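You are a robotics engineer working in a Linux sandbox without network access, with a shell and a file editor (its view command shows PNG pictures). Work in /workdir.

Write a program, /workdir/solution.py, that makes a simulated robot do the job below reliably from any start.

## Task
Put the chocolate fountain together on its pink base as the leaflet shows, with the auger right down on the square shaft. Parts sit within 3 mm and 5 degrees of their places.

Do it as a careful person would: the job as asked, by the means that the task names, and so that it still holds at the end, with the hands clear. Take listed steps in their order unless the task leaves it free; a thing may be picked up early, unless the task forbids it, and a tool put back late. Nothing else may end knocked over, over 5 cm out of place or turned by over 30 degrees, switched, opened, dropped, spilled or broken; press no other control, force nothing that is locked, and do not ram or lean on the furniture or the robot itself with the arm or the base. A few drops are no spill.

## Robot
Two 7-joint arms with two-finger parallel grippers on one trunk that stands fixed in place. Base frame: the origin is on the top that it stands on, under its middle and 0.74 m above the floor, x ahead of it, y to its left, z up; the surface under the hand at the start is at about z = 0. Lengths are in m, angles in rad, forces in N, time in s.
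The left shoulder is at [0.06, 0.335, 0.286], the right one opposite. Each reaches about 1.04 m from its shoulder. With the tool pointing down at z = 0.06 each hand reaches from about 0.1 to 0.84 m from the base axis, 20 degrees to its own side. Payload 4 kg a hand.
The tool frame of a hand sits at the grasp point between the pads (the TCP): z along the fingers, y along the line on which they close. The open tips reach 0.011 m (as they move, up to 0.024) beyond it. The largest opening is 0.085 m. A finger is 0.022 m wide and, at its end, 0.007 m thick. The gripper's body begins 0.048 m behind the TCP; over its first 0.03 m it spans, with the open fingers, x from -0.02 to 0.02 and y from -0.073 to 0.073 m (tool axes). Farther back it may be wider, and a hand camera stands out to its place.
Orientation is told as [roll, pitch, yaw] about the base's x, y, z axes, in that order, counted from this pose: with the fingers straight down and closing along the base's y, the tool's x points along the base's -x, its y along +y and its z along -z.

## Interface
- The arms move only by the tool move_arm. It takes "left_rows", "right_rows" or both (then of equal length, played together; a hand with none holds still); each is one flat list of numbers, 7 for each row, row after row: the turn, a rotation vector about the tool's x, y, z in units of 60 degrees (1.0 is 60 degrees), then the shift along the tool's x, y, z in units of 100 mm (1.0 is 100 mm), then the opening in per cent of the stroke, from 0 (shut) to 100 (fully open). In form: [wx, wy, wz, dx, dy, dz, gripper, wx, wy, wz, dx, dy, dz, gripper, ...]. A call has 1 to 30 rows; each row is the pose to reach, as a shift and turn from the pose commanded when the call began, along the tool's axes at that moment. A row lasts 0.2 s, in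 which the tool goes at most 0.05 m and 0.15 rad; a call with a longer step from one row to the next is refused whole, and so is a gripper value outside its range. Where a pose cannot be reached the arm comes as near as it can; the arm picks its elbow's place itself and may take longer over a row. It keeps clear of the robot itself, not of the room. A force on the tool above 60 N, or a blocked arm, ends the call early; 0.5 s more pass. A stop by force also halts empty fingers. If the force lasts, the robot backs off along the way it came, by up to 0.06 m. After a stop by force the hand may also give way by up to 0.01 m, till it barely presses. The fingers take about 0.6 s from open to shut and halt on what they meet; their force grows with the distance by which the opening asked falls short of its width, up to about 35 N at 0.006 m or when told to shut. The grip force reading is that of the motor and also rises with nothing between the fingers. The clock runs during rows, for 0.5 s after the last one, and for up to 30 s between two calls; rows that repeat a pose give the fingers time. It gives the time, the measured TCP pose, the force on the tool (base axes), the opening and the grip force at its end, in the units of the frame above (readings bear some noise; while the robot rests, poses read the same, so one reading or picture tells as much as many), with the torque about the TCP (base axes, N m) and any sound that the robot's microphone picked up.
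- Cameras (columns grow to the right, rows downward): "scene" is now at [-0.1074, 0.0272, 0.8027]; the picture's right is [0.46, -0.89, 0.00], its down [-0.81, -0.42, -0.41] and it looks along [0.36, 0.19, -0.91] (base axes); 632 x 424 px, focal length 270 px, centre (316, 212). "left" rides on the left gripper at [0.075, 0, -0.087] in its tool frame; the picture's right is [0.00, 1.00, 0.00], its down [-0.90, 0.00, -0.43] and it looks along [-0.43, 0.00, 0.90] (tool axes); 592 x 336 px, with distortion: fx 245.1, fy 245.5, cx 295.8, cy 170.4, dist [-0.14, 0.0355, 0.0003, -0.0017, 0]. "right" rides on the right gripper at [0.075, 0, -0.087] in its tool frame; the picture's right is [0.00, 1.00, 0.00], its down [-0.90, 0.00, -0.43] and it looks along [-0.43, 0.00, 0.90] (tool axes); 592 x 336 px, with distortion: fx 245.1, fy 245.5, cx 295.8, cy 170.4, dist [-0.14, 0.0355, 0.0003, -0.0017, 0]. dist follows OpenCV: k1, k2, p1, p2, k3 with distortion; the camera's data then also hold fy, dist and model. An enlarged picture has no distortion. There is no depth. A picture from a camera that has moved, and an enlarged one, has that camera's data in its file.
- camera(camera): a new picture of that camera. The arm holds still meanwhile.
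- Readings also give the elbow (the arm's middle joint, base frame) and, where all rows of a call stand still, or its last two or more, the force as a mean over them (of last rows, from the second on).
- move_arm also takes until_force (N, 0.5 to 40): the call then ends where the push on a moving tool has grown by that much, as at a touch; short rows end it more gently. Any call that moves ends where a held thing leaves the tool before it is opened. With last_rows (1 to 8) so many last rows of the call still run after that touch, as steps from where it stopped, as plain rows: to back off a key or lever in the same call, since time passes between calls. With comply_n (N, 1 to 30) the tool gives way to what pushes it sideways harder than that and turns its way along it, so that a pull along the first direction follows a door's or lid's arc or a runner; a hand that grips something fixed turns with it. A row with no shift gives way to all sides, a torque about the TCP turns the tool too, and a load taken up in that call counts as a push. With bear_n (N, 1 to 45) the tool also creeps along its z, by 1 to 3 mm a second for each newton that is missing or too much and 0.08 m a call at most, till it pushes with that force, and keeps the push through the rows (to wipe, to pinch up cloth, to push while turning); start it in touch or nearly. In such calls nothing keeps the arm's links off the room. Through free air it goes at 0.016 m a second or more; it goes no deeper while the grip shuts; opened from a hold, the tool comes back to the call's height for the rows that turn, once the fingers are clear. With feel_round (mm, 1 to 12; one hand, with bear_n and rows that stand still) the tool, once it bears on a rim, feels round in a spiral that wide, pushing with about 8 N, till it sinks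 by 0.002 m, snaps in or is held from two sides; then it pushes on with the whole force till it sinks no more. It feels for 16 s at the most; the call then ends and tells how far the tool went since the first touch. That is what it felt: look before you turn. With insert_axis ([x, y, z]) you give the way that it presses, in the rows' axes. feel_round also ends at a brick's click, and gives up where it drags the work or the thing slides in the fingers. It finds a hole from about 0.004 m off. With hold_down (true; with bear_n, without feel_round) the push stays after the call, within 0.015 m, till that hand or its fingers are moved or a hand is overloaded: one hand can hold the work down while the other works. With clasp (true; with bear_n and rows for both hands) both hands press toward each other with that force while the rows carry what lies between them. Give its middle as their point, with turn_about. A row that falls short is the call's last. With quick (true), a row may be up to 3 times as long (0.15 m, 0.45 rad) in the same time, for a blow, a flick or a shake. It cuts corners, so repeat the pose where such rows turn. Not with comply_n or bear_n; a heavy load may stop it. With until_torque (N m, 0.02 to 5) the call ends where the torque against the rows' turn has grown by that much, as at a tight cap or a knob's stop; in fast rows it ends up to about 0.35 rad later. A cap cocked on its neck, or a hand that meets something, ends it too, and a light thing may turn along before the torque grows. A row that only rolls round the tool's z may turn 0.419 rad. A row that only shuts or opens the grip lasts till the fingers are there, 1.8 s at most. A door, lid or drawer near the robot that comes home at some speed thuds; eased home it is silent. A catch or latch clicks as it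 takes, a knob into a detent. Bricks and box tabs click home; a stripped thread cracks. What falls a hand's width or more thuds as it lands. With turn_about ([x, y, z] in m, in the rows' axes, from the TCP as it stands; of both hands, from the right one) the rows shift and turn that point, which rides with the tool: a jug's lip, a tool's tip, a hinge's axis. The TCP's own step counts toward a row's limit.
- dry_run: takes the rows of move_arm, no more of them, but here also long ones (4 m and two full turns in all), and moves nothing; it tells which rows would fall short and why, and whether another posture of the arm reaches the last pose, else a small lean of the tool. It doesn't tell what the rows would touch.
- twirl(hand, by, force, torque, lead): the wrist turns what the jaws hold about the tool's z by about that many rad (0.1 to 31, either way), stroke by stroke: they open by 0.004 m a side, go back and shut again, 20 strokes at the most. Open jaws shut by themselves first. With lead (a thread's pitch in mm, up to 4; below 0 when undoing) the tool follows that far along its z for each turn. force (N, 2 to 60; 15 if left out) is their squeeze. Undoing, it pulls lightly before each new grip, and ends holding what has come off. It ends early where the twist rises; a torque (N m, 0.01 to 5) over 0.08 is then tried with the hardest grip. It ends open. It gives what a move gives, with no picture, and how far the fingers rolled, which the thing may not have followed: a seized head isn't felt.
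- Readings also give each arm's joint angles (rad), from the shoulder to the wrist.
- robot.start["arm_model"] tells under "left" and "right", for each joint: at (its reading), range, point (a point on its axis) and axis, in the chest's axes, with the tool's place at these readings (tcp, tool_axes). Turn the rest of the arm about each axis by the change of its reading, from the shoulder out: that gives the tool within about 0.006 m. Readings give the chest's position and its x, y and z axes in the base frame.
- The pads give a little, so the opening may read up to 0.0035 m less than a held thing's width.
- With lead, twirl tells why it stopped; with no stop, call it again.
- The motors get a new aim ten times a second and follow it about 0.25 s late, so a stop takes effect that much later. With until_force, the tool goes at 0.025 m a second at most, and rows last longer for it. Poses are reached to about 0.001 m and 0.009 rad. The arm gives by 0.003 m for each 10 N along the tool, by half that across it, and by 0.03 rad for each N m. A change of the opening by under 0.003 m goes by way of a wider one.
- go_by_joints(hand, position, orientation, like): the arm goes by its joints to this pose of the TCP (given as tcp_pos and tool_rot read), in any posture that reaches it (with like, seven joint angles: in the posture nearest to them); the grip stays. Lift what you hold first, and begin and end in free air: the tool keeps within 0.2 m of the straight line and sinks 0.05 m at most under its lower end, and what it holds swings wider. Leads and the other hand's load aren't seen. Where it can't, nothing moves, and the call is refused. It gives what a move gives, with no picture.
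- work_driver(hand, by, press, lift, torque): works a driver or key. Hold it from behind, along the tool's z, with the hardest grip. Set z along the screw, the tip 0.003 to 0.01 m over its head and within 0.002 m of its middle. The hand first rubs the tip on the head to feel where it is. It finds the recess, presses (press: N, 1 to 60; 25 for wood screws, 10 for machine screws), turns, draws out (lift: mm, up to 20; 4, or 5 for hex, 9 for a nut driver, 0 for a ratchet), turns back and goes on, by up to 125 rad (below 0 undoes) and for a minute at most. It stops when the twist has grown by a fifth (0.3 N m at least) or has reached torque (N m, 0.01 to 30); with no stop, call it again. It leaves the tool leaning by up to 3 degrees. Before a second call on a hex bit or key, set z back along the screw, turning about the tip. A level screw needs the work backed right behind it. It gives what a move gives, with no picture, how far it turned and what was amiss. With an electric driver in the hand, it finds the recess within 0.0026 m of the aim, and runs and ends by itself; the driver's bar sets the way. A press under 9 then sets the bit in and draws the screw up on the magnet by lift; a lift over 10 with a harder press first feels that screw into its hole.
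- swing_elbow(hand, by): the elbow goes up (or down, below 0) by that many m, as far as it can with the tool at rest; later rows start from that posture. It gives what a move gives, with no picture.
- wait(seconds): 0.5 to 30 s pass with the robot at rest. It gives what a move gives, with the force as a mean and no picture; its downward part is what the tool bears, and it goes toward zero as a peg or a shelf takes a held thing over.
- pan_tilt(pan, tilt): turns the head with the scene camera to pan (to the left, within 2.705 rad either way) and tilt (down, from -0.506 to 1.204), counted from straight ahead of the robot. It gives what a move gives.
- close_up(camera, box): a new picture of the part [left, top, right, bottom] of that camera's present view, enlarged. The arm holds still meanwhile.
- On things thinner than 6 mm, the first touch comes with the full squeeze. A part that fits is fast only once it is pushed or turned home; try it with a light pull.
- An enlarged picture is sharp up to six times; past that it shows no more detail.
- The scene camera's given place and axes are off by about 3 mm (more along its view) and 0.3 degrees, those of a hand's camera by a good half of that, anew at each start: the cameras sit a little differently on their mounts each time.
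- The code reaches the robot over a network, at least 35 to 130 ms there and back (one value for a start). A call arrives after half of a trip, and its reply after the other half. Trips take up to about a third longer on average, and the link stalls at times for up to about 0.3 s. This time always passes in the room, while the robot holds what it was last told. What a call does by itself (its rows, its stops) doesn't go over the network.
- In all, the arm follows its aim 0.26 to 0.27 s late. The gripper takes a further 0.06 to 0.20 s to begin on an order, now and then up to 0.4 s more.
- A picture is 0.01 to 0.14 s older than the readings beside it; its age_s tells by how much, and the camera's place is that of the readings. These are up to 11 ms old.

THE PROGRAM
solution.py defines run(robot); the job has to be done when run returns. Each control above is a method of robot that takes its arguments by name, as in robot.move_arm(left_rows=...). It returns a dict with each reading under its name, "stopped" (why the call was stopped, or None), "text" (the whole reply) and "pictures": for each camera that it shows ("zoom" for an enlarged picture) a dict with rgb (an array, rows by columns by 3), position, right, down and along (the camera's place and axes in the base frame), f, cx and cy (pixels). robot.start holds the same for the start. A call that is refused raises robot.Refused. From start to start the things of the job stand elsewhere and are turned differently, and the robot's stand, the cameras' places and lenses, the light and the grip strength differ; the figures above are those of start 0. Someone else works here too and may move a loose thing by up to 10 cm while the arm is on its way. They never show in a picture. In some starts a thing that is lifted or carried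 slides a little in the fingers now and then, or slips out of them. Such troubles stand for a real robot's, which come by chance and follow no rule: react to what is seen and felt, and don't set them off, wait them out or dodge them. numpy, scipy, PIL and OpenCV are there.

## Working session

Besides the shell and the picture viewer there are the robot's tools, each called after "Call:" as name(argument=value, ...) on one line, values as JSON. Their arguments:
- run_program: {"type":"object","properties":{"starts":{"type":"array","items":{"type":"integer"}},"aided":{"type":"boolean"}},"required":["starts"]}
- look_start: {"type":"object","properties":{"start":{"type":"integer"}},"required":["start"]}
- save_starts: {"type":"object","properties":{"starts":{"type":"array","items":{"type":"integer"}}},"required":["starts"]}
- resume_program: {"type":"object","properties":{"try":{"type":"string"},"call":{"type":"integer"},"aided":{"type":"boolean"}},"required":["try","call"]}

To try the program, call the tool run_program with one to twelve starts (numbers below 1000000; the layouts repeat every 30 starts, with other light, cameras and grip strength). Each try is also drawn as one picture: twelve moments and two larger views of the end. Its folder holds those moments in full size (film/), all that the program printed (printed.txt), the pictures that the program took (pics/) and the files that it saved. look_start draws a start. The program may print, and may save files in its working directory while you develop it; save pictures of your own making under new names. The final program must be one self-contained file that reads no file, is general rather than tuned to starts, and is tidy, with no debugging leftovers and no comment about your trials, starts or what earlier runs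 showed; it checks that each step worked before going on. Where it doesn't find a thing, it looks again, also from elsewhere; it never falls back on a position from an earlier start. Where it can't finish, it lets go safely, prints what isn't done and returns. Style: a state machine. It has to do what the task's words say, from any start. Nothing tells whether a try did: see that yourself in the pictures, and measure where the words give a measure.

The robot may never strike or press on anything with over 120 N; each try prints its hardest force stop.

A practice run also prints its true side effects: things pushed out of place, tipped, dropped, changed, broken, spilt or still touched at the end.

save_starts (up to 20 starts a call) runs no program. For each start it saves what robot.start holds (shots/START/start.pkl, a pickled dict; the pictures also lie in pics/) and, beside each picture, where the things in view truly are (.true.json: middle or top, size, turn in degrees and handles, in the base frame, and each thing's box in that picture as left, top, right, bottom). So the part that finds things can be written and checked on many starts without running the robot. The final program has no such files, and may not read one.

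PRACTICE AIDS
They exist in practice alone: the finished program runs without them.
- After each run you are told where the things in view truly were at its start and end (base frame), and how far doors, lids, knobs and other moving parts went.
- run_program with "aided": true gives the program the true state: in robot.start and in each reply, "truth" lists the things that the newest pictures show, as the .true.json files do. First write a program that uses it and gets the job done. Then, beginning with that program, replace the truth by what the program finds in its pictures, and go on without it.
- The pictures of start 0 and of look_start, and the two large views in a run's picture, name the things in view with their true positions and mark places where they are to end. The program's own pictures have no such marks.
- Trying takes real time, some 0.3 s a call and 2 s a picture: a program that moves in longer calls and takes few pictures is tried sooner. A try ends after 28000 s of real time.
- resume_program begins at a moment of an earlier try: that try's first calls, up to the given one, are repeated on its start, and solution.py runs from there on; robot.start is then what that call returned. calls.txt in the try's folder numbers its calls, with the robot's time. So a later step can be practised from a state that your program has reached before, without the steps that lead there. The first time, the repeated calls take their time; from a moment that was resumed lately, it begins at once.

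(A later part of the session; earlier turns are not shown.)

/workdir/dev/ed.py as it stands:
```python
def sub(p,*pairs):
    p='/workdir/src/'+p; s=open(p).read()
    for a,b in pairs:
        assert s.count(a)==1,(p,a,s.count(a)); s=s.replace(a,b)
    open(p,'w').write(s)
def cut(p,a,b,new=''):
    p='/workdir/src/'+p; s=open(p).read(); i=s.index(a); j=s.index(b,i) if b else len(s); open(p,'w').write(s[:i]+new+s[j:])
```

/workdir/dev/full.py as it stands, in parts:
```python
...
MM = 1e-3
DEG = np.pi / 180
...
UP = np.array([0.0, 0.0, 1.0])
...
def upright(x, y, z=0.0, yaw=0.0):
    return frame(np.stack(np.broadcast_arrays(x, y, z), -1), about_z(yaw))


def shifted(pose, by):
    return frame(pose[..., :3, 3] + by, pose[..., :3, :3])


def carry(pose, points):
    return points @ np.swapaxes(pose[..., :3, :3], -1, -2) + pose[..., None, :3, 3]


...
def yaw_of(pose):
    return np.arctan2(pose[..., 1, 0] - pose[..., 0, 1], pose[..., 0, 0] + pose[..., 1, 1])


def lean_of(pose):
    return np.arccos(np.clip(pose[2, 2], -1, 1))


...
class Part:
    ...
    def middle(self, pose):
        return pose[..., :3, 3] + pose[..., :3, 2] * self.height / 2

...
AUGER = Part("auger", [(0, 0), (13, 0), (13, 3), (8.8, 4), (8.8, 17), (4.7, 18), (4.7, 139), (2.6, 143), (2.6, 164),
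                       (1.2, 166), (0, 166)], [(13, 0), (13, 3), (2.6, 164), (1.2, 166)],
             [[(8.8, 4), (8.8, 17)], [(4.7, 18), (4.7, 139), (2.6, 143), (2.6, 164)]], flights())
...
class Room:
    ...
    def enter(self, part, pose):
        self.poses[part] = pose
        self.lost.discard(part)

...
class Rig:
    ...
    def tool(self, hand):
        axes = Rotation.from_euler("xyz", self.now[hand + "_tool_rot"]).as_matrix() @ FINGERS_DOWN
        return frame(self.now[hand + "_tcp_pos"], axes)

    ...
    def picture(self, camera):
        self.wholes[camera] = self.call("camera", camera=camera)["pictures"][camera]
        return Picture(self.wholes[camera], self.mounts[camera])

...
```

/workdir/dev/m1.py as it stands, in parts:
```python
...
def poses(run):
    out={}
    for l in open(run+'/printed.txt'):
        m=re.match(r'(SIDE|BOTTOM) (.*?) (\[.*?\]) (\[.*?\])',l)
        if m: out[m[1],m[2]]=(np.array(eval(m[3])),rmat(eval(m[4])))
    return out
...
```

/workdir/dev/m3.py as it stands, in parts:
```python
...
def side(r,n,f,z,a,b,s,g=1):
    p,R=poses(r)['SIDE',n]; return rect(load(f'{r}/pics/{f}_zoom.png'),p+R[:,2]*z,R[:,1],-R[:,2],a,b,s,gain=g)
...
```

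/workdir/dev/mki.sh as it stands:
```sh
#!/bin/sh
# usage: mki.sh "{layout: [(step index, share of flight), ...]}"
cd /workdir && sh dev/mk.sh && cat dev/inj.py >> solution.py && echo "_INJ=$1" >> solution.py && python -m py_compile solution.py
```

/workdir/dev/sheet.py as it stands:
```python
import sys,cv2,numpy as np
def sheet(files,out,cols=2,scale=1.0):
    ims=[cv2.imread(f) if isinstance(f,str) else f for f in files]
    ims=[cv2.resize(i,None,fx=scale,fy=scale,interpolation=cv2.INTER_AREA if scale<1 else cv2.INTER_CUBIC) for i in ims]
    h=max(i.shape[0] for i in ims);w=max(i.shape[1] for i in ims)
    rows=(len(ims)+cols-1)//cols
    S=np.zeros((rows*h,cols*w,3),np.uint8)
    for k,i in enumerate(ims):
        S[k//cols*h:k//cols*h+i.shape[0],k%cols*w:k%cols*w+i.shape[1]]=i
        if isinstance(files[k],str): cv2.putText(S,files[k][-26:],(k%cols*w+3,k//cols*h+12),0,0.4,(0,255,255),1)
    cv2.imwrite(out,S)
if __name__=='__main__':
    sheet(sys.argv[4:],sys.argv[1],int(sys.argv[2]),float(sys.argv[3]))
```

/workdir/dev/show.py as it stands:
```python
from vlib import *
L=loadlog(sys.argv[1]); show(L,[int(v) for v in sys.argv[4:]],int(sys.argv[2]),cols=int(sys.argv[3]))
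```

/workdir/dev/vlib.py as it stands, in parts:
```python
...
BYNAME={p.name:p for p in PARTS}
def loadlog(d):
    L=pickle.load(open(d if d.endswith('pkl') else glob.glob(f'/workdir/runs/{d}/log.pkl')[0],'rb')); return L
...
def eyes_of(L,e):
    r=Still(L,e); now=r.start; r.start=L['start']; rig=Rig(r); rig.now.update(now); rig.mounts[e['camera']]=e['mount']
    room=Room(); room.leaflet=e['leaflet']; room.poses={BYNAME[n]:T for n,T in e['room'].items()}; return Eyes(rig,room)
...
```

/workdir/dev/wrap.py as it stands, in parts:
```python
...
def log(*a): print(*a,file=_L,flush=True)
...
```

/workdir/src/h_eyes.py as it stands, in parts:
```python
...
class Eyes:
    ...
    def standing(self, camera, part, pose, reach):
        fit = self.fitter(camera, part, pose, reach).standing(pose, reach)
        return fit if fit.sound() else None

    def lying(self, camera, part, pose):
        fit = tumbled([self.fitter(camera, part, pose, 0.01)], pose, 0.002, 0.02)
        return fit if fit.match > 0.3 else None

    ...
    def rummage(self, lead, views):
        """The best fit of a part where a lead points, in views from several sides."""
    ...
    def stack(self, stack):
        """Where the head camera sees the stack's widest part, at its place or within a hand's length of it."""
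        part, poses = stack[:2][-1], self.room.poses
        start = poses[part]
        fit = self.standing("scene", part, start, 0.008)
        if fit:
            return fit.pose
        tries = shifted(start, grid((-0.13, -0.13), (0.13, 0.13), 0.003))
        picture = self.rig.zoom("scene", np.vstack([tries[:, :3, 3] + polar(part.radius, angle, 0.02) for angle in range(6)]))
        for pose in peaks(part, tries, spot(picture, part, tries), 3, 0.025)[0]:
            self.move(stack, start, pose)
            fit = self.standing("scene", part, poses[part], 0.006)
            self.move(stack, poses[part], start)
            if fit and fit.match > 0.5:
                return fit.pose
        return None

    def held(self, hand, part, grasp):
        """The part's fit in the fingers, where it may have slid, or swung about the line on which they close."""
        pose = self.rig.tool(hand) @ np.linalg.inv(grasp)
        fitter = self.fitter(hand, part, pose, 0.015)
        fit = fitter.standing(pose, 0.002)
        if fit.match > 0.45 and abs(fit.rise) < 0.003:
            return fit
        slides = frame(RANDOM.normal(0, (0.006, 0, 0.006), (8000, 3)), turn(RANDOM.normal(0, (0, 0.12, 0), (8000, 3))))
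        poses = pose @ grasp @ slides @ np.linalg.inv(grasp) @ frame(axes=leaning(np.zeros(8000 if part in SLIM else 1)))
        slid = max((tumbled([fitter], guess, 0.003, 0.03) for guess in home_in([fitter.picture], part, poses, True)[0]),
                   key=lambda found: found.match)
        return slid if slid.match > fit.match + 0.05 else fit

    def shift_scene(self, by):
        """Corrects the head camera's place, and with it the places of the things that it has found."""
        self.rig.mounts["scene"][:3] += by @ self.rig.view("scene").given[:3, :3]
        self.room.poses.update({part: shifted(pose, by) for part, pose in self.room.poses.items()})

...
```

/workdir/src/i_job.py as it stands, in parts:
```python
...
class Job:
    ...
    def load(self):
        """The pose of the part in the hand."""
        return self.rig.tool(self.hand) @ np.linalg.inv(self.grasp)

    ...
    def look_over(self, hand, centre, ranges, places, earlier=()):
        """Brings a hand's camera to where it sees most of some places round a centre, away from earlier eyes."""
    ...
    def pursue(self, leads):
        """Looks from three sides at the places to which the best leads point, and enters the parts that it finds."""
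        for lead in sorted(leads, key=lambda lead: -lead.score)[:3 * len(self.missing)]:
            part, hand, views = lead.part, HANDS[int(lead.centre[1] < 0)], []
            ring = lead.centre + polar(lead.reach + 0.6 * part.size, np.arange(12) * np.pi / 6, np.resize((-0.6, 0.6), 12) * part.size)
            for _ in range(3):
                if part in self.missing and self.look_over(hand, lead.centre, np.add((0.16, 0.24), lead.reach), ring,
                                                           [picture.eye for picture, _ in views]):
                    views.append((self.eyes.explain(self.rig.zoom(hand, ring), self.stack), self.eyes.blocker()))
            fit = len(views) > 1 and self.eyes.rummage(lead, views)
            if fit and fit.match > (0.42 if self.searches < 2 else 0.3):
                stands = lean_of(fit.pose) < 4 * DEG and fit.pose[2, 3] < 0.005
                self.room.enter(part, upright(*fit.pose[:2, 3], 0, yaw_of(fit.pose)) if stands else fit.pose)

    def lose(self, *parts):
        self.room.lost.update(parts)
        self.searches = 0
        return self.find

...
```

```bash
cd /workdir; sed -n '38,400p' runs/026_start8/log.txt | grep -v "move_arm" | cut -c1-150
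```

```text
#55 t156 cpu66 prepare basin None
   plan basin  at6 slack30 right cost 2.81 tilt 25
#56 t156 cpu71 gauge basin right
   [26] standing right base m0.91 c1.00 r0.47 dz0.1 [263.01 201.46   0.  ] y-89 l0.0 T[263, 202, 42] z0 y-90 l0
#57 t156 cpu72 approach basin right
   [27] standing right basin m0.93 c1.00 r0.66 dz1.2 [319.94 432.47   0.12] y-84 l0.0 T[321, 433, 18] z0 y-175 l0
   [28] standing right basin m0.93 c0.94 r0.65 dz1.0 [320.01 432.22   0.14] y-85 l0.0 T[321, 433, 18] z0 y-175 l0
#65 t184 cpu75 take basin right
   [29] standing scene base m0.77 c1.00 r0.41 dz-0.6 [262.99 200.82  -0.01] y-88 l0.0 T[263, 202, 42] z0 y-90 l0
#67 t188 cpu77 bring basin right
   nominal [262.07 201.56  97.64] y-21 l0.1 mid [262.08 201.56 115.54] T[261, 202, 115] z97 y-111 l0 o58.8
#68 t195 cpu78 align basin right
   [30] held right basin m0.74 c0.78 r0.48 dz0.0 [260.09 200.97  97.65] y-20 l0.1 T[260, 202, 115] z96 y-111 l0
   [31] standing scene base m0.37 c0.25 r0.04 dz2.8 [271.13 205.69   0.07] y-87 l0.0 T[263, 202, 42] z0 y-90 l0
#70 t195 cpu81 insert basin right
#140 t284 cpu82 remove basin right
   [32] held right basin m0.77 c0.78 r0.52 dz-2.0 [273.78 203.64 113.41] y-20 l0.2 T[274, 204, 128] z110 y-111 l0
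   nominal [349.82 450.4   49.62] y-109 l0.2 mid [349.87 450.35  67.52] T[351, 450, 65] z46 y161 l0 o58.8
#144 t297 cpu86 set_down basin right
   [33] held right basin m0.72 c0.78 r0.32 dz-1.7 [350.04 448.95  49.58] y-109 l0.2 T[351, 450, 65] z46 y161 l0
   [34] standing right basin m0.95 c1.00 r0.66 dz1.5 [351.27 448.3    0.03] y70 l0.0 T[352, 449, 18] z0 y161 l0
#150 t308 cpu90 prepare basin right
   plan basin  at6 slack30 right cost 2.87 tilt 26
#151 t308 cpu94 gauge basin right
   [35] standing right base m0.38 c1.00 r0.25 dz2.1 [263.56 201.37   0.06] y-80 l0.0 T[263, 202, 42] z0 y-90 l0
#153 t317 cpu97 approach basin right
   [36] standing right basin m0.94 c1.00 r0.64 dz1.3 [351.54 447.96   0.06] y72 l0.0 T[352, 449, 18] z0 y161 l0
   [37] standing right basin m0.89 c0.94 r0.61 dz1.7 [351.3  448.09   0.09] y71 l0.0 T[352, 449, 18] z0 y161 l0
#160 t332 cpu100 take basin right
   [38] standing scene base m0.57 c0.46 r0.00 dz2.6 [263.04 200.65   0.12] y-53 l0.0 T[263, 202, 42] z0 y-90 l0
#162 t335 cpu101 bring basin right
   nominal [264.75 201.47  97.72] y146 l0.3 mid [264.79 201.41 115.62] T[264, 202, 115] z96 y-123 l0 o59.0
#163 t343 cpu103 align basin right
   [39] held right basin m0.71 c0.78 r0.56 dz0.1 [263.78 201.08  97.72] y147 l0.3 T[264, 202, 115] z96 y-123 l0
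   [40] standing scene base m0.47 c0.33 r0.00 dz-2.6 [262.94 200.85  -0.  ] y-80 l0.0 T[263, 202, 42] z0 y-90 l0
#165 t343 cpu106 insert basin right
#169 t357 cpu107 release basin right
#171 t361 cpu107 verify basin right
   [41] standing right basin m0.74 c0.96 r0.77 dz0.8 [263.65 200.68  56.41] y147 l0.0 T[264, 202, 74] z56 y-123 l0
#172 t361 cpu108 prepare basin right
   plan auger  at103 slack30 left cost 4.97 tilt 8
#173 t361 cpu113 gauge auger left
   [42] standing left basin m0.79 c0.93 r0.44 dz0.9 [263.52 200.11  56.44] y147 l0.0 T[264, 202, 74] z56 y-123 l0
#178 t381 cpu117 approach auger left
   [43] standing left auger m0.75 c1.00 r0.78 dz0.8 [169.98 554.44   0.04] y-136 l0.0 T[170, 556, 83] z0 y-120 l0
   [44] standing left auger m0.82 c1.00 r0.87 dz1.2 [169.7  554.22   0.07] y-136 l0.0 T[170, 556, 83] z0 y-120 l0
#187 t403 cpu121 take auger left
   [45] standing scene basin m0.74 c0.99 r0.53 dz1.9 [263.35 200.12  56.49] y147 l0.0 T[264, 202, 74] z56 y-123 l0
#189 t406 cpu123 bring auger left
   nominal [264.64 200.76  99.86] y99 l0.4 mid [264.03 200.75 182.86] T[265, 200, 183] z99 y114 l0 o25.8
#190 t414 cpu124 align auger left
   [46] held left auger SLIDESEARCH m0.56 c0.97 r0.55 dz0.0 [314.16 192.07 121.34] y134 l25.5 T[265, 200, 183] z99 y114 l0
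   [47] standing scene basin m0.75 c0.92 r0.51 dz1.7 [263.31 200.21  56.48] y146 l0.0 T[264, 202, 74] z56 y-123 l0
#193 t427 cpu137 insert auger left
#197 t445 cpu137 release auger left
#199 t449 cpu137 verify auger left
   [48] standing left auger NONE m0.30 c1.00 r0.31 dz0.0 [269.14 199.94  68.93] y138 l0.0 T[275, 203, 97] z79 y100 l90
   [49] standing left auger NONE m0.31 c1.00 r0.29 dz0.0 [267.42 195.44  69.36] y-170 l0.0 T[275, 203, 97] z79 y100 l90
#203 t454 cpu141 find auger left
   [50] standing scene auger NONE m0.14 c0.92 r0.13 dz0.0 [ 17.69 312.74  -0.02] y-64 l0.0 T[275, 203, 97] z79 y100 l90
   [51] standing scene auger NONE m0.16 c0.89 r0.13 dz0.0 [  16.9  -312.91    0.01] y-175 l0.0 T[275, 203, 97] z79 y100 l90
   [52] standing scene auger NONE m0.15 c0.97 r0.13 dz0.0 [ 46.28 120.56  -0.02] y-157 l0.0 T[275, 203, 97] z79 y100 l90
   [53] standing scene auger NONE m0.13 c0.96 r0.13 dz0.0 [ 65.59 284.42  -0.  ] y-153 l0.0 T[275, 203, 97] z79 y100 l90
   [54] standing scene auger NONE m0.09 c0.93 r0.09 dz0.0 [481.57 419.14   0.02] y39 l0.0 T[275, 203, 97] z79 y100 l90
   scan scene left: ['auger'] []
   [55, 56, 57] rummage auger lead 0.45 [263.56 201.37  78.26] m0.31 c0.89 mid [227.97 268.4  137.61] l137 T[275, 203, 97] z79 y100 l90
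#223 t504 cpu199 search auger left
   scan left left: ['auger'] []
   scan left left: ['auger'] []
   scan left left: ['auger'] ['auger 0.36 [217.41 312.19  13.  ]']
   [58] standing left auger NONE m0.15 c1.00 r0.19 dz0.0 [ 91.44 229.71  -0.03] y-97 l0.0 T[275, 203, 97] z79 y100 l90
   scan left left: ['auger'] []
   [59] standing right auger NONE m0.13 c0.93 r0.15 dz0.0 [  92.22 -303.26   -0.04] y-14 l0.0 T[275, 203, 97] z79 y100 l90
   [60] standing right auger NONE m0.04 c0.98 r0.04 dz0.0 [  97.87 -349.17    0.  ] y-80 l0.0 T[275, 203, 97] z79 y100 l90
   scan right left: ['auger'] []
   scan left left: ['auger'] ['auger 0.35 [507.42 -79.93  13.  ]']
   [61] standing left auger NONE m0.26 c0.97 r0.24 dz0.0 [ 60.14 120.55  -0.1 ] y-149 l0.0 T[275, 203, 97] z79 y100 l90
   [62] standing left auger NONE m0.14 c1.00 r0.16 dz0.0 [ 28.92 286.99  -0.01] y32 l0.0 T[275, 203, 97] z79 y100 l90
   [63] standing left auger NONE m0.04 c1.00 r0.03 dz0.0 [ 57.34 278.12  -0.01] y-158 l0.0 T[275, 203, 97] z79 y100 l90
   scan left left: ['auger'] []
   [64] standing left auger NONE m0.05 c0.99 r0.06 dz0.0 [ 53.66 284.     0.04] y45 l0.0 T[275, 203, 97] z79 y100 l90
   [65] standing left auger m0.38 c1.00 r0.41 dz-0.0 [ 58.45 178.32  -0.  ] y75 l0.0 T[275, 203, 97] z79 y100 l90
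   [66] standing left auger NONE m0.16 c0.96 r0.20 dz0.0 [ 30.24 289.4   -0.05] y67 l0.0 T[275, 203, 97] z79 y100 l90
   scan left left: ['auger'] []
   [67] standing right auger NONE m0.19 c0.99 r0.20 dz0.0 [203.2  -60.05   0.03] y-20 l0.0 T[275, 203, 97] z79 y100 l90
   [68] standing right auger NONE m0.22 c0.96 r0.23 dz0.0 [182.71 -68.35  -0.01] y67 l0.0 T[275, 203, 97] z79 y100 l90
   scan right left: ['auger'] ['auger 0.34 [ 54.27 -22.32  83.  ]']
   scan left left: ['auger'] []
   [69] standing left auger NONE m0.10 c0.97 r0.11 dz0.0 [ 46.99 286.49   0.09] y-137 l0.0 T[275, 203, 97] z79 y100 l90
   scan left left: ['auger'] ['auger 0.39 [159.23 442.76  13.  ]']
   [70] standing right auger NONE m0.14 c0.93 r0.17 dz0.0 [ 101.48 -349.46   -0.  ] y146 l0.0 T[275, 203, 97] z79 y100 l90
   [71] standing right auger NONE m0.08 c0.96 r0.09 dz0.0 [ 100.13 -306.97    0.01] y-26 l0.0 T[275, 203, 97] z79 y100 l90
   scan right left: ['auger'] []
   [72] standing left auger NONE m0.11 c1.00 r0.12 dz0.0 [ 49.76 270.3   -0.02] y-137 l0.0 T[275, 203, 97] z79 y100 l90
   [73] standing left auger NONE m0.26 c0.96 r0.26 dz0.0 [ 12.4  149.81  -0.03] y140 l0.0 T[275, 203, 97] z79 y100 l90
   scan left left: ['auger'] []
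   [74] standing left auger NONE m0.23 c0.62 r0.20 dz0.0 [227.98 -80.57   0.01] y-161 l0.0 T[275, 203, 97] z79 y100 l90
   scan left left: ['auger'] []
#294 t732 cpu277 find auger left
   [75] standing scene auger NONE m0.14 c0.92 r0.12 dz0.0 [  16.73 -312.06   -0.  ] y146 l0.0 T[275, 203, 97] z79 y100 l90
   [76] standing scene auger NONE m0.13 c0.93 r0.10 dz0.0 [ 17.26 312.31   0.04] y-76 l0.0 T[275, 203, 97] z79 y100 l90
   [77] standing scene auger NONE m0.11 c1.00 r0.13 dz0.0 [ 61.44 277.92   0.  ] y-158 l0.0 T[275, 203, 97] z79 y100 l90
   [78] standing scene auger NONE m0.08 c0.89 r0.07 dz0.0 [485.54 421.13   0.04] y96 l0.0 T[275, 203, 97] z79 y100 l90
   [79] standing scene auger NONE m0.14 c0.96 r0.12 dz0.0 [ 48.03 120.85   0.01] y-156 l0.0 T[275, 203, 97] z79 y100 l90
   scan scene left: ['auger'] []
   [80, 81, 82] rummage auger lead 0.45 [263.56 201.37  78.26] m0.37 c1.00 mid [275.56 202.1   96.73] l90 T[275, 203, 97] z79 y100 l90
#314 t771 cpu318 prepare auger left
   plan auger ASIDE at114 slack24 right cost 0.63 tilt 65
#315 t771 cpu344 approach auger right
   [83] lying right auger m0.60 c1.00 r0.63 dz0.0 [196.35 187.65  98.98] y-174 l90.2 T[275, 203, 97] z79 y100 l90
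   [84] lying right auger m0.65 c1.00 r0.69 dz0.0 [197.49 187.86  98.79] y-176 l90.0 T[275, 203, 97] z79 y100 l90
#325 t843 cpu346 take auger right
#326 t845 cpu346 remove auger right
   [85] held right auger m0.56 c0.99 r0.56 dz-0.2 [160.28 197.82 199.98] y156 l90.0 T[238, 213, 198] z179 y100 l90
   nominal [349.65 469.97  49.65] y-164 l0.1 mid [349.65 469.88 132.65] T[350, 472, 129] z46 y-165 l0 o26.0
#331 t862 cpu350 set_down auger right
   [86] held right auger m0.57 c0.97 r0.59 dz-0.5 [348.88 468.62  49.63] y175 l0.1 T[351, 472, 129] z46 y-165 l0
   [87] standing right auger m0.58 c1.00 r0.57 dz1.2 [350.9  471.36   0.03] y-154 l0.0 T[351, 473, 83] z0 y-165 l0
#337 t873 cpu353 prepare auger right
   plan auger  at103 slack30 left cost 3.11 tilt 0
#338 t873 cpu358 gauge auger left
   [88] standing left basin m0.78 c0.96 r0.62 dz0.9 [263.17 200.14  56.46] y147 l0.0 T[264, 202, 74] z56 y-123 l0
#345 t897 cpu362 approach auger left
   [89] standing left auger m0.72 c1.00 r0.74 dz0.5 [350.67 471.3    0.05] y-154 l0.0 T[351, 473, 83] z0 y-165 l0
   [90] standing left auger m0.74 c1.00 r0.79 dz0.7 [350.6  470.81   0.06] y176 l0.0 T[351, 473, 83] z0 y-165 l0
#353 t914 cpu365 take auger left
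   [91] standing scene basin m0.72 c0.99 r0.48 dz2.0 [263.28 200.25  56.51] y147 l0.0 T[264, 202, 74] z56 y-123 l0
#355 t918 cpu367 bring auger left
   nominal [265.01 199.93  98.36] y122 l0.2 mid [265.1  199.7  181.36] T[267, 201, 180] z97 y142 l0 o26.0
#356 t927 cpu369 align auger left
   [92] held left auger m0.47 c0.96 r0.48 dz0.6 [266.4  199.69  98.38] y180 l0.2 T[267, 201, 180] z97 y142 l0
   [93] standing scene basin m0.74 c0.88 r0.54 dz1.5 [263.23 200.22  56.5 ] y146 l0.0 T[264, 202, 74] z56 y-123 l0
#358 t927 cpu373 insert auger left
#368 t947 cpu373 release auger left
#370 t951 cpu373 verify auger left
   [94] standing left auger m0.80 c1.00 r0.83 dz0.5 [262.43 200.57  69.41] y-170 l0.0 T[263, 202, 152] z69 y-177 l0
#371 t951 cpu375 prepare auger left
   plan tower  at131 slack30 left cost 2.91 tilt 0
#372 t951 cpu379 gauge tower left
   [95] standing left basin m0.88 c0.84 r0.69 dz1.2 [263.39 200.36  56.48] y147 l0.0 T[264, 202, 74] z56 y-123 l0
#373 t951 cpu381 approach tower left
   [96] standing left tower m0.69 c1.00 r0.66 dz-0.0 [125.36 626.78  -0.03] y-36 l0.0 T[126, 628, 78] z0 y126 l0
   [97] standing left tower m0.69 c1.00 r0.45 dz0.5 [125.42 626.87  -0.02] y-27 l0.0 T[126, 628, 78] z0 y126 l0
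#381 t979 cpu386 take tower left
   [98] standing scene basin m0.77 c0.88 r0.58 dz1.5 [263.26 200.25  56.52] y146 l0.0 T[264, 202, 74] z56 y-123 l0
#383 t983 cpu388 bring tower left
   nominal [263.06 200.7  248.68] y-103 l0.4 mid [262.86 200.25 326.18] T[126, 628, 78] z0 y126 l0 o35.5
#385 t997 cpu389 align tower left
   [99] held left tower m0.55 c0.95 r0.03 dz0.7 [263.75 200.26 248.7 ] y-43 l0.4 T[264, 201, 326] z249 y50 l0
   [100] standing scene basin m0.77 c0.88 r0.56 dz1.9 [263.25 200.23  56.53] y146 l0.0 T[264, 202, 74] z56 y-123 l0
#387 t997 cpu393 insert tower left
#400 t1043 cpu393 release tower left
#402 t1047 cpu393 verify tower left
   [101] standing left tower m0.71 c1.00 r0.30 dz0.2 [263.02 199.48  59.7 ] y-35 l0.0 T[264, 201, 138] z60 y50 l0
#403 t1047 cpu395 prepare tower left
   plan large tier  at24 slack30 left cost 4.74 tilt 68
#404 t1047 cpu398 gauge large tier left
   [102] standing left tower m0.70 c1.00 r0.29 dz0.4 [263.01 199.44  59.71] y-36 l0.0 T[264, 201, 138] z60 y50 l0
#405 t1047 cpu400 approach large tier left
   [103] standing left large tier m0.70 c1.00 r0.00 dz1.4 [ 56.87 172.69   0.11] y152 l0.0 T[57, 174, 18] z0 y-110 l0
   [104] standing left large tier m0.70 c0.99 r0.00 dz1.4 [ 56.99 172.99   0.16] y152 l0.0 T[57, 174, 18] z0 y-110 l0
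#415 t1073 cpu401 take large tier left
   [105] standing scene basin m0.81 c0.79 r0.45 dz1.5 [263.2  200.18  56.52] y146 l0.0 T[264, 202, 74] z56 y-123 l0
#417 t1078 cpu403 bring large tier left
   nominal [262.75 198.26 250.05] y-108 l0.1 mid [262.74 198.22 267.55] T[262, 197, 267] z250 y-10 l0 o51.7
#419 t1088 cpu404 align large tier left
   [106] held left large tier m0.80 c0.80 r0.00 dz1.5 [261.6  196.37 250.08] y-108 l0.1 T[262, 197, 267] z250 y-10 l0
   [107] standing scene basin m0.74 c0.72 r0.40 dz1.7 [263.15 200.13  56.53] y146 l0.0 T[264, 202, 74] z56 y-123 l0
#421 t1088 cpu406 insert large tier left
#439 t1129 cpu406 release large tier left
#441 t1133 cpu406 verify large tier left
   [108] standing left large tier m0.38 c0.63 r0.00 dz2.0 [262.3  197.67 100.06] y-108 l0.0 T[265, 201, 118] z100 y-7 l0
#442 t1133 cpu407 prepare large tier left
   plan middle tier  at22 slack30 left cost 2.79 tilt 55
#443 t1133 cpu409 gauge middle tier left
   [109] standing left tower m0.57 c0.57 r0.00 dz0.5 [262.93 198.49  59.74] y-36 l0.0 T[264, 201, 138] z60 y52 l0
#444 t1133 cpu411 approach middle tier left
   [110] standing left middle tier m0.83 c1.00 r0.00 dz2.1 [ 198.51 -106.06    0.05] y122 l0.0 T[199, -105, 16] z0 y-79 l0
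   [111] standing left middle tier m0.76 c1.00 r0.00 dz1.8 [ 198.8  -106.21    0.09] y122 l0.0 T[199, -105, 16] z0 y-79 l0
#453 t1150 cpu411 take middle tier left
   [112] standing scene basin m0.88 c0.62 r0.00 dz1.8 [263.19 200.17  56.53] y146 l0.0 T[264, 202, 74] z56 y-123 l0
#455 t1154 cpu413 bring middle tier left
   nominal [262.34 197.44 248.79] y146 l0.1 mid [262.33 197.45 264.79] T[262, 197, 264] z248 y-54 l0 o47.2
#457 t1164 cpu415 align middle tier left
   [113] held left middle tier m0.70 c0.98 r0.00 dz1.4 [261.71 195.98 248.82] y146 l0.1 T[262, 197, 264] z248 y-54 l0
   [114] standing scene basin m0.84 c0.57 r0.00 dz1.7 [263.17 200.15  56.53] y146 l0.0 T[264, 202, 74] z56 y-123 l0
#459 t1164 cpu416 insert middle tier left
#470 t1194 cpu416 release middle tier left
#472 t1198 cpu416 verify middle tier left
   [115] standing left middle tier m0.41 c0.50 r0.00 dz-3.1 [261.01 198.66 137.92] y146 l0.0 T[264, 201, 154] z138 y-52 l0
#473 t1198 cpu416 prepare middle tier left
   plan small tier  at18 slack30 left cost 2.78 tilt 0
#474 t1198 cpu419 gauge small tier left
   [116] standing left tower m0.72 c0.41 r0.00 dz0.5 [262.94 198.62  59.76] y-36 l0.0 T[264, 201, 138] z60 y52 l0
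#475 t1198 cpu420 approach small tier left
   [117] standing left small tier m0.77 c1.00 r0.00 dz2.2 [ 452.95 -142.74    0.06] y141 l0.0 T[453, -141, 15] z0 y-128 l0
   [118] standing left small tier m0.74 c1.00 r0.00 dz1.6 [ 452.87 -142.84    0.1 ] y141 l0.0 T[453, -141, 15] z0 y-128 l0
#484 t1218 cpu420 take small tier left
   [119] standing scene basin m0.86 c0.62 r0.00 dz1.8 [263.18 200.18  56.53] y146 l0.0 T[264, 202, 74] z56 y-123 l0
#486 t1222 cpu422 bring small tier left
   nominal [263.26 197.51 251.1 ] y177 l0.4 mid [263.21 197.59 265.6 ] T[263, 198, 258] z243 y-92 l1 o41.6
#488 t1231 cpu423 align small tier left
   [120] held left small tier SLIDESEARCH m0.79 c0.95 r0.00 dz0.0 [265.43 195.76 246.65] y167 l2.1 T[263, 197, 258] z243 y-92 l0
   [121] standing scene basin m0.83 c0.61 r0.00 dz1.8 [263.18 200.16  56.53] y146 l0.0 T[264, 202, 74] z56 y-123 l0
#491 t1233 cpu426 insert small tier left
```

```bash
cd /workdir; sed -n '400,600p' runs/026_start8/log.txt | cut -c1-150 | grep -v "move_arm.*o[0-9.]* \[.*l[0-9.]* $" | tail -32; cd dev; python show.py 026_start8 420 4 46 92 108 115 120 31 48 35
```

```text
#544 t1319 cpu433 bring crown left
   nominal [262.8  199.94 248.94] y139 l0.2 mid [262.84 199.96 262.94] T[263, 200, 262] z248 y-34 l0 o54.3
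#546 t1328 cpu434 align crown left
   [127] held left crown m0.74 c0.99 r0.00 dz1.5 [262.54 198.57 248.98] y139 l0.2 T[263, 200, 262] z248 y-34 l0
   [128] standing scene basin m0.86 c0.58 r0.00 dz1.8 [263.18 200.16  56.53] y146 l0.0 T[264, 202, 74] z56 y-123 l0
#548 t1328 cpu437 insert crown left
   #556 move_arm left t1346 F[-0.1 -0.2  0.5] M[ 0.02  0.01 -0.03] o54.3 [264.14 199.57 206.08] y139 l0.2 ["stopped in row 15 (left hand): TOUCH"]
#556 t1346 cpu437 release crown left
#558 t1349 cpu437 verify crown left
   [129] standing left crown m0.83 c1.00 r0.00 dz3.8 [264.3  199.87 205.08] y139 l0.0 T[265, 201, 219] z205 y-34 l0
#559 t1349 cpu437 prepare crown left
   plan stabiliser  at18 slack30 left cost 2.29 tilt 0
#560 t1349 cpu441 gauge stabiliser left
   [130] standing left crown m0.84 c1.00 r0.00 dz3.7 [264.26 199.84 205.15] y139 l0.0 T[265, 201, 219] z205 y-34 l0
#561 t1349 cpu441 approach stabiliser left
   [131] standing left stabiliser m0.80 c1.00 r0.78 dz-0.1 [277.33   3.66   0.01] y-36 l0.0 T[278, 5, 17] z0 y-156 l0
   [132] standing left stabiliser m0.86 c1.00 r0.86 dz0.1 [277.49   3.86   0.02] y-36 l0.0 T[278, 5, 17] z0 y-156 l0
#569 t1367 cpu442 take stabiliser left
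   [133] standing scene basin m0.85 c0.58 r0.00 dz1.8 [263.18 200.16  56.53] y146 l0.0 T[264, 202, 74] z56 y-123 l0
#571 t1371 cpu444 bring stabiliser left
   nominal [263.44 199.78 249.92] y27 l0.2 mid [263.49 199.78 266.42] T[263, 201, 267] z250 y-93 l0 o15.8
#573 t1380 cpu445 align stabiliser left
   [134] held left stabiliser m0.74 c0.67 r0.78 dz-0.3 [263.01 199.61 249.91] y27 l0.2 T[264, 201, 266] z250 y-93 l0
   [135] standing scene basin m0.85 c0.58 r0.00 dz1.8 [263.19 200.16  56.53] y146 l0.0 T[264, 202, 74] z56 y-123 l0
#575 t1380 cpu448 insert stabiliser left
   #581 move_arm left t1394 F[0.8 0.9 0.2] M[0.03 0.03 0.01] o15.8 [265.11 199.79 217.81] y27 l0.2 ["stopped in row 23 (left hand): TOUCH"]
#581 t1394 cpu448 release stabiliser left
#583 t1397 cpu448 verify stabiliser left
   [136] standing left stabiliser m0.77 c1.00 r0.73 dz-0.6 [265.2  199.67 217.99] y27 l0.0 T[265, 201, 235] z218 y-93 l0
#584 t1397 cpu449 prepare stabiliser left
#584 t1397 cpu449 finish stabiliser left
END 586 calls 182 pics cpu 448.6162523
```

View /workdir/pics/a.png

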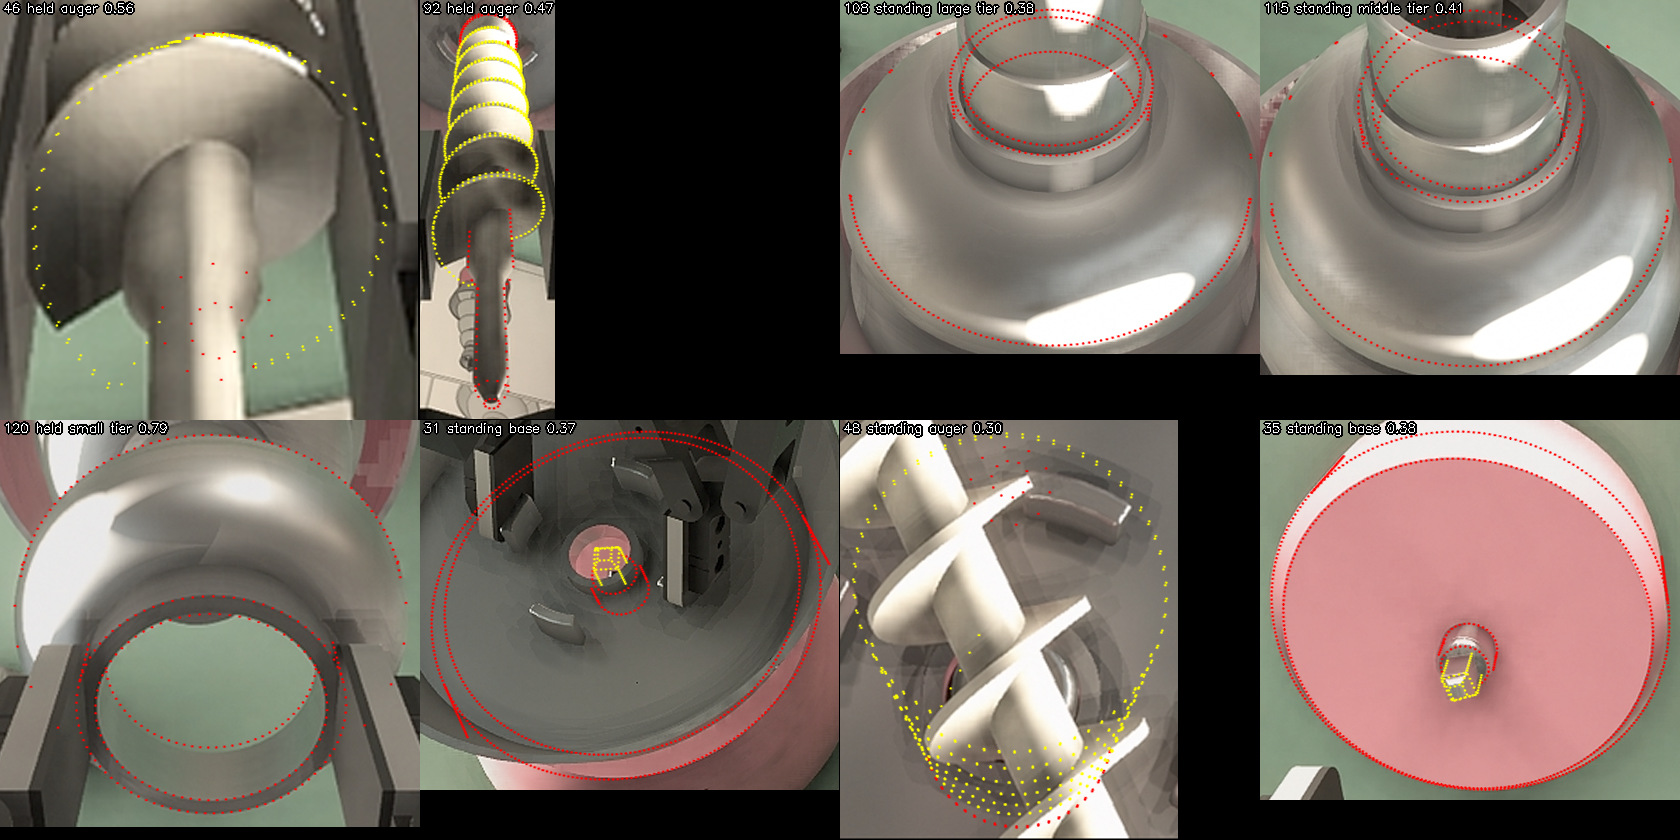

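```bash
cd /workdir/dev; python - <<'E'
from ed import sub,cut
cut('h_eyes.py','    def held(self','    def shift_scene','''    def held(self, hand, part, grasp):
        """The part's fit in the fingers, in which it may have slid down a little."""
        pose = self.rig.tool(hand) @ np.linalg.inv(grasp)
        fitter, slides = self.fitter(hand, part, pose, 0.015), np.array([0, 0.005, 0.01])
        fits = [fitter.standing(shifted(pose, -slide * UP), 0.002) for slide in slides]
        best = np.argmax([fit.match for fit in fits] - 10 * slides)
        slid = (fits[best].rise - MM) * pose[:3, 2] - slides[best] * UP
        return fits[0] if np.linalg.norm(slid) < 0.0025 else fitter.standing(shifted(pose, slid), 0.002)

''')
sub('h_eyes.py',('''        fit = self.standing("scene", part, start, 0.008)
        if fit:
''','''        fit = self.standing("scene", part, start, 0.008)
        if fit and fit.match > 0.5:
'''))
E
sh build.sh; cat > t22.py <<'E'
from vlib import *
import os
for d in sorted(glob.glob('/workdir/runs/'+sys.argv[1]+'/log.pkl')):
    try: L=pickle.load(open(d,'rb'))
    except Exception as e: print(d,e); continue
    out=[]
    for k,e in enumerate(L['pics']):
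        if e['tag']!='held' or not e['truth']: continue
        part=BYNAME[e['part']]; eyes=eyes_of(L,e); hand=e['camera']
        grasp=[a for a in e['args'] if isinstance(a,np.ndarray)][0]
        nom=eyes.rig.tool(hand)@np.linalg.inv(grasp); eyes.room.poses[part]=nom
        f=eyes.held(hand,part,grasp); t=np.array(e['truth']['centre'])
        a,b=(part.middle(nom)-t)*1000,(part.middle(f.pose)-t)*1000
        flag='' if abs(b[2]-a[2])<1 else 'SLID'
        print(d.split('/')[3],k,f'{part.name:12s} m{f.match:.2f} rise{f.rise*1000:5.1f} nom',a.round(1),'fit',b.round(1),flag,flush=True)
E
python t22.py '02[016]_start*' > /tmp/t22.txt 2>&1; grep -c . /tmp/t22.txt; grep SLID /tmp/t22.txt; grep auger /tmp/t22.txt; grep 026 /tmp/t22.txt
```

```text
107
020_start4 68 stabiliser   m0.66 rise  0.5 nom [0.3 0.4 1.7] fit [-0.1  1.5 -1.8] SLID
021_start10 66 stabiliser   m0.70 rise  1.1 nom [-0.2 -0.6  1.3] fit [-0.2 -1.7 -1.1] SLID
021_start6 33 auger        m0.62 rise  0.1 nom [-0.6 -0.1 -0.2] fit [ 0.1  0.9 -6.4] SLID
021_start6 63 crown        m0.48 rise -0.3 nom [-0.5 -1.3  0.3] fit [ 1.3 -0.2 -4.5] SLID
021_start7 66 stabiliser   m0.73 rise  0.4 nom [-0.5  0.1  3.5] fit [-0.3  0.  -0.6] SLID
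026_start8 32 basin        m0.77 rise  1.0 nom [-0.4 -0.5  3.4] fit [-0.4 -0.4  0.4] SLID
026_start8 33 basin        m0.72 rise  1.0 nom [-1.1  0.3  2.5] fit [-1.  -0.8 -0.2] SLID
026_start8 120 small tier   m0.69 rise  1.1 nom [0.2 0.6 7.6] fit [-0.2 -1.1  0.6] SLID
020_start0 30 auger        m0.52 rise  0.4 nom [-1.3 -0.6  0.7] fit [-0.8 -1.3  0.7] 
020_start11 40 auger        m0.41 rise  0.2 nom [-0.   0.8 -0.7] fit [-0.  -1.8 -0.7] 
020_start4 32 auger        m0.54 rise  0.0 nom [-0.   0.8 -0.4] fit [-0.2  1.5 -0.4] 
021_start10 30 auger        m0.68 rise  1.2 nom [ 1.1 -1.4 -0.2] fit [ 0.4 -1.1 -0.2] 
021_start12 31 auger        m0.61 rise  1.2 nom [-1.5 -0.1 -0.2] fit [-1.  -0.6 -0.2] 
021_start13 36 auger        m0.85 rise  1.1 nom [ 0.1 -0.3  1.4] fit [-0.4  0.4  1.4] 
021_start14 34 auger        m0.48 rise -0.0 nom [-0.6 -1.1  0.1] fit [ 1.  -0.6  0.1] 
021_start2 35 auger        m0.41 rise  0.2 nom [-0.3 -0.6 -0.3] fit [-0.1  1.3 -0.3] 
021_start3 35 auger        m0.57 rise  0.1 nom [-0.9  1.6  0.2] fit [ 1.  -1.2  0.2] 
021_start5 40 auger        m0.63 rise -0.3 nom [ 0.6 -0.4 -0.6] fit [ 0.8 -0.7 -0.6] 
021_start6 33 auger        m0.62 rise  0.1 nom [-0.6 -0.1 -0.2] fit [ 0.1  0.9 -6.4] SLID
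021_start7 30 auger        m0.50 rise  0.1 nom [-0.2 -0.   0.1] fit [0.1 1.2 0.1] 
021_start8 40 auger        m0.51 rise -0.8 nom [-2.1  0.3  2.8] fit [-1.4 -1.1  2.8] 
021_start9 30 auger        m0.44 rise -0.1 nom [-1.   0.   0.2] fit [-2.1  0.4  0.2] 
026_start8 46 auger        m0.44 rise  0.4 nom [-1.   0.8 -0.1] fit [-0.  -0.9 -0.1] 
026_start8 85 auger        m0.56 rise -0.2 nom [3.9 0.  1.7] fit [ 3.9 -0.   2.1] 
026_start8 86 auger        m0.57 rise -0.5 nom [-1.3 -2.1  3.6] fit [-2.1 -3.5  3.6] 
026_start8 92 auger        m0.47 rise  0.6 nom [-1.9 -1.3  1.4] fit [-0.5 -1.5  1.4] 
026_start8 30 basin        m0.74 rise  0.0 nom [ 2.1 -0.4  0.5] fit [ 0.1 -1.   0.5] 
026_start8 32 basin        m0.77 rise  1.0 nom [-0.4 -0.5  3.4] fit [-0.4 -0.4  0.4] SLID
026_start8 33 basin        m0.72 rise  1.0 nom [-1.1  0.3  2.5] fit [-1.  -0.8 -0.2] SLID
026_start8 39 basin        m0.71 rise  0.1 nom [ 0.8 -0.6  0.6] fit [-0.2 -1.   0.6] 
026_start8 46 auger        m0.44 rise  0.4 nom [-1.   0.8 -0.1] fit [-0.  -0.9 -0.1] 
026_start8 85 auger        m0.56 rise -0.2 nom [3.9 0.  1.7] fit [ 3.9 -0.   2.1] 
026_start8 86 auger        m0.57 rise -0.5 nom [-1.3 -2.1  3.6] fit [-2.1 -3.5  3.6] 
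026_start8 92 auger        m0.47 rise  0.6 nom [-1.9 -1.3  1.4] fit [-0.5 -1.5  1.4] 
026_start8 99 tower        m0.55 rise  0.7 nom [-1.1 -0.8  0.2] fit [-0.4 -1.2  0.2] 
026_start8 106 large tier   m0.80 rise  1.5 nom [0.7 1.2 0.5] fit [-0.4 -0.7  0.6] 
026_start8 113 middle tier  m0.70 rise  1.4 nom [0.3 0.5 0.8] fit [-0.3 -1.   0.8] 
026_start8 120 small tier   m0.69 rise  1.1 nom [0.2 0.6 7.6] fit [-0.2 -1.1  0.6] SLID
026_start8 127 crown        m0.74 rise  1.5 nom [-0.2 -0.   0.9] fit [-0.4 -1.4  1. ] 
026_start8 134 stabiliser   m0.74 rise -0.3 nom [-0.5 -1.2  0.4] fit [-0.9 -1.4  0.4] 
```

```bash
cd /workdir/dev; cat > t23.py <<'E'
from vlib import *
for d,k in [('021_start6',33),('021_start6',63),('026_start8',120),('021_start7',66),('021_start8',40),('026_start8',86),('020_start4',68)]:
    L=loadlog(d); e=L['pics'][k]
    part=BYNAME[e['part']]; eyes=eyes_of(L,e); hand=e['camera']
    grasp=[a for a in e['args'] if isinstance(a,np.ndarray)][0]
    nom=eyes.rig.tool(hand)@np.linalg.inv(grasp); eyes.room.poses[part]=nom
    F=eyes.fitter(hand,part,nom,.015)
    print(d,part.name,((part.middle(nom)-e['truth']['centre'])*1000).round(1),[(round(f.match,2),round(f.rise*1000,1)) for f in (F.standing(shifted(nom,-s*UP),.002) for s in (0,.003,.005,.007,.01))])
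E
python t23.py | sed 's/np.float[0-9]*//g'; python show.py 021_start6 400 2 33 63
```

```text
021_start6 auger [-0.6 -0.1 -0.2] [((0.56), (-0.4)), ((0.63), (-0.1)), ((0.63), (-0.2)), ((0.62), (0.1)), ((0.6), (0.2))]
021_start6 crown [-0.5 -1.3  0.3] [((0.52), (-3.8)), ((0.48), (-2.0)), ((0.5), (0.5)), ((0.52), (-2.9)), ((0.39), (-1.3))]
026_start8 small tier [0.2 0.6 7.6] [((0.57), (-4.2)), ((0.57), (-1.4)), ((0.69), (-1.1)), ((0.69), (1.0)), ((0.69), (3.8))]
021_start7 stabiliser [-0.5  0.1  3.5] [((0.75), (-3.1)), ((0.73), (-0.9)), ((0.73), (1.5)), ((0.73), (3.3)), ((0.71), (4.4))]
021_start8 auger [-2.1  0.3  2.8] [((0.51), (-0.8)), ((0.49), (0.0)), ((0.48), (0.4)), ((0.47), (0.5)), ((0.41), (0.4))]
026_start8 auger [-1.3 -2.1  3.6] [((0.57), (-0.5)), ((0.57), (0.2)), ((0.54), (-0.3)), ((0.54), (0.6)), ((0.53), (-0.4))]
020_start4 stabiliser [0.3 0.4 1.7] [((0.67), (-2.5)), ((0.66), (0.4)), ((0.66), (1.9)), ((0.66), (3.3)), ((0.58), (3.2))]
```

View /workdir/pics/a.png

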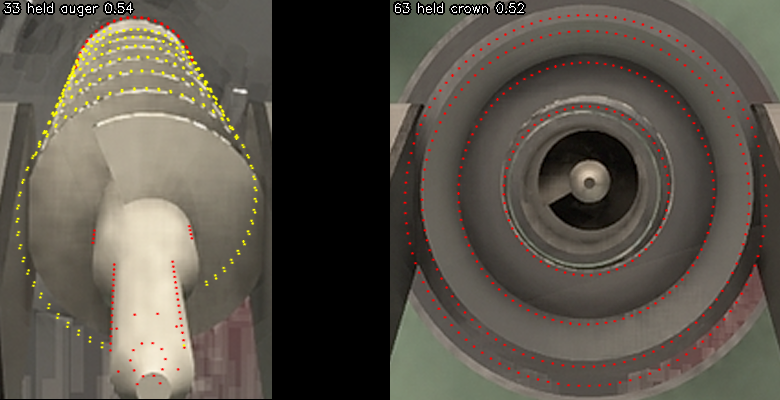

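```bash
cd /workdir/dev; python - <<'E'
from ed import sub,cut
sub('h_eyes.py',("np.array([0, 0.005, 0.01])\n","np.array([0] if part is AUGER else [0, 0.005, 0.01])\n"),
("        return fits[0] if np.linalg.norm(slid) < 0.0025 else fitter.standing(shifted(pose, slid), 0.002)\n",
"""        if fits[best].match > 0.55 and np.linalg.norm(slid) > 0.0025:
            return fitter.standing(shifted(pose, slid), 0.002)
        return fits[0]
"""))
cut('i_job.py',"            fit = len(views) > 1 and self.eyes.rummage(lead, views)","    def lose(",'''            fits = []
            while len(views) > 1 and len(fits) < 3 and not any(fit.match > 0.45 for fit in fits):
                fits.append(self.eyes.rummage(lead, views))
            if fits:
                self.confirm(hand, part, max(fits, key=lambda fit: fit.match), [picture.eye for picture, _ in views])

    def confirm(self, hand, part, fit, earlier):
        """Enters a part where it seems to lie, if that fit is good or holds from yet another side."""
        if 0.25 < fit.match < 0.5:
            seen = self.look_over(hand, part.middle(fit.pose), (0.18, 0.26), carry(fit.pose, part.skin), earlier)
            fit = seen and self.eyes.lying(hand, part, fit.pose)
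        if fit and fit.match > 0.4:
            stands = lean_of(fit.pose) < 4 * DEG and fit.pose[2, 3] < 0.005
            self.room.enter(part, upright(*fit.pose[:2, 3], 0, yaw_of(fit.pose)) if stands else fit.pose)

''')
E
cd ..
sh dev/mki.sh "{0:[(2,.3)],1:[(1,.4)],2:[(2,.95)],3:[(6,.5)],4:[(3,.5)],5:[(1,.7)],6:[(2,.6)],7:[(7,.4)],9:[(5,.6)],10:[(0,.4)],11:[(4,.7)],12:[(2,.15),(1,.2)]}"
```

```text
1963 dev/full.py
```

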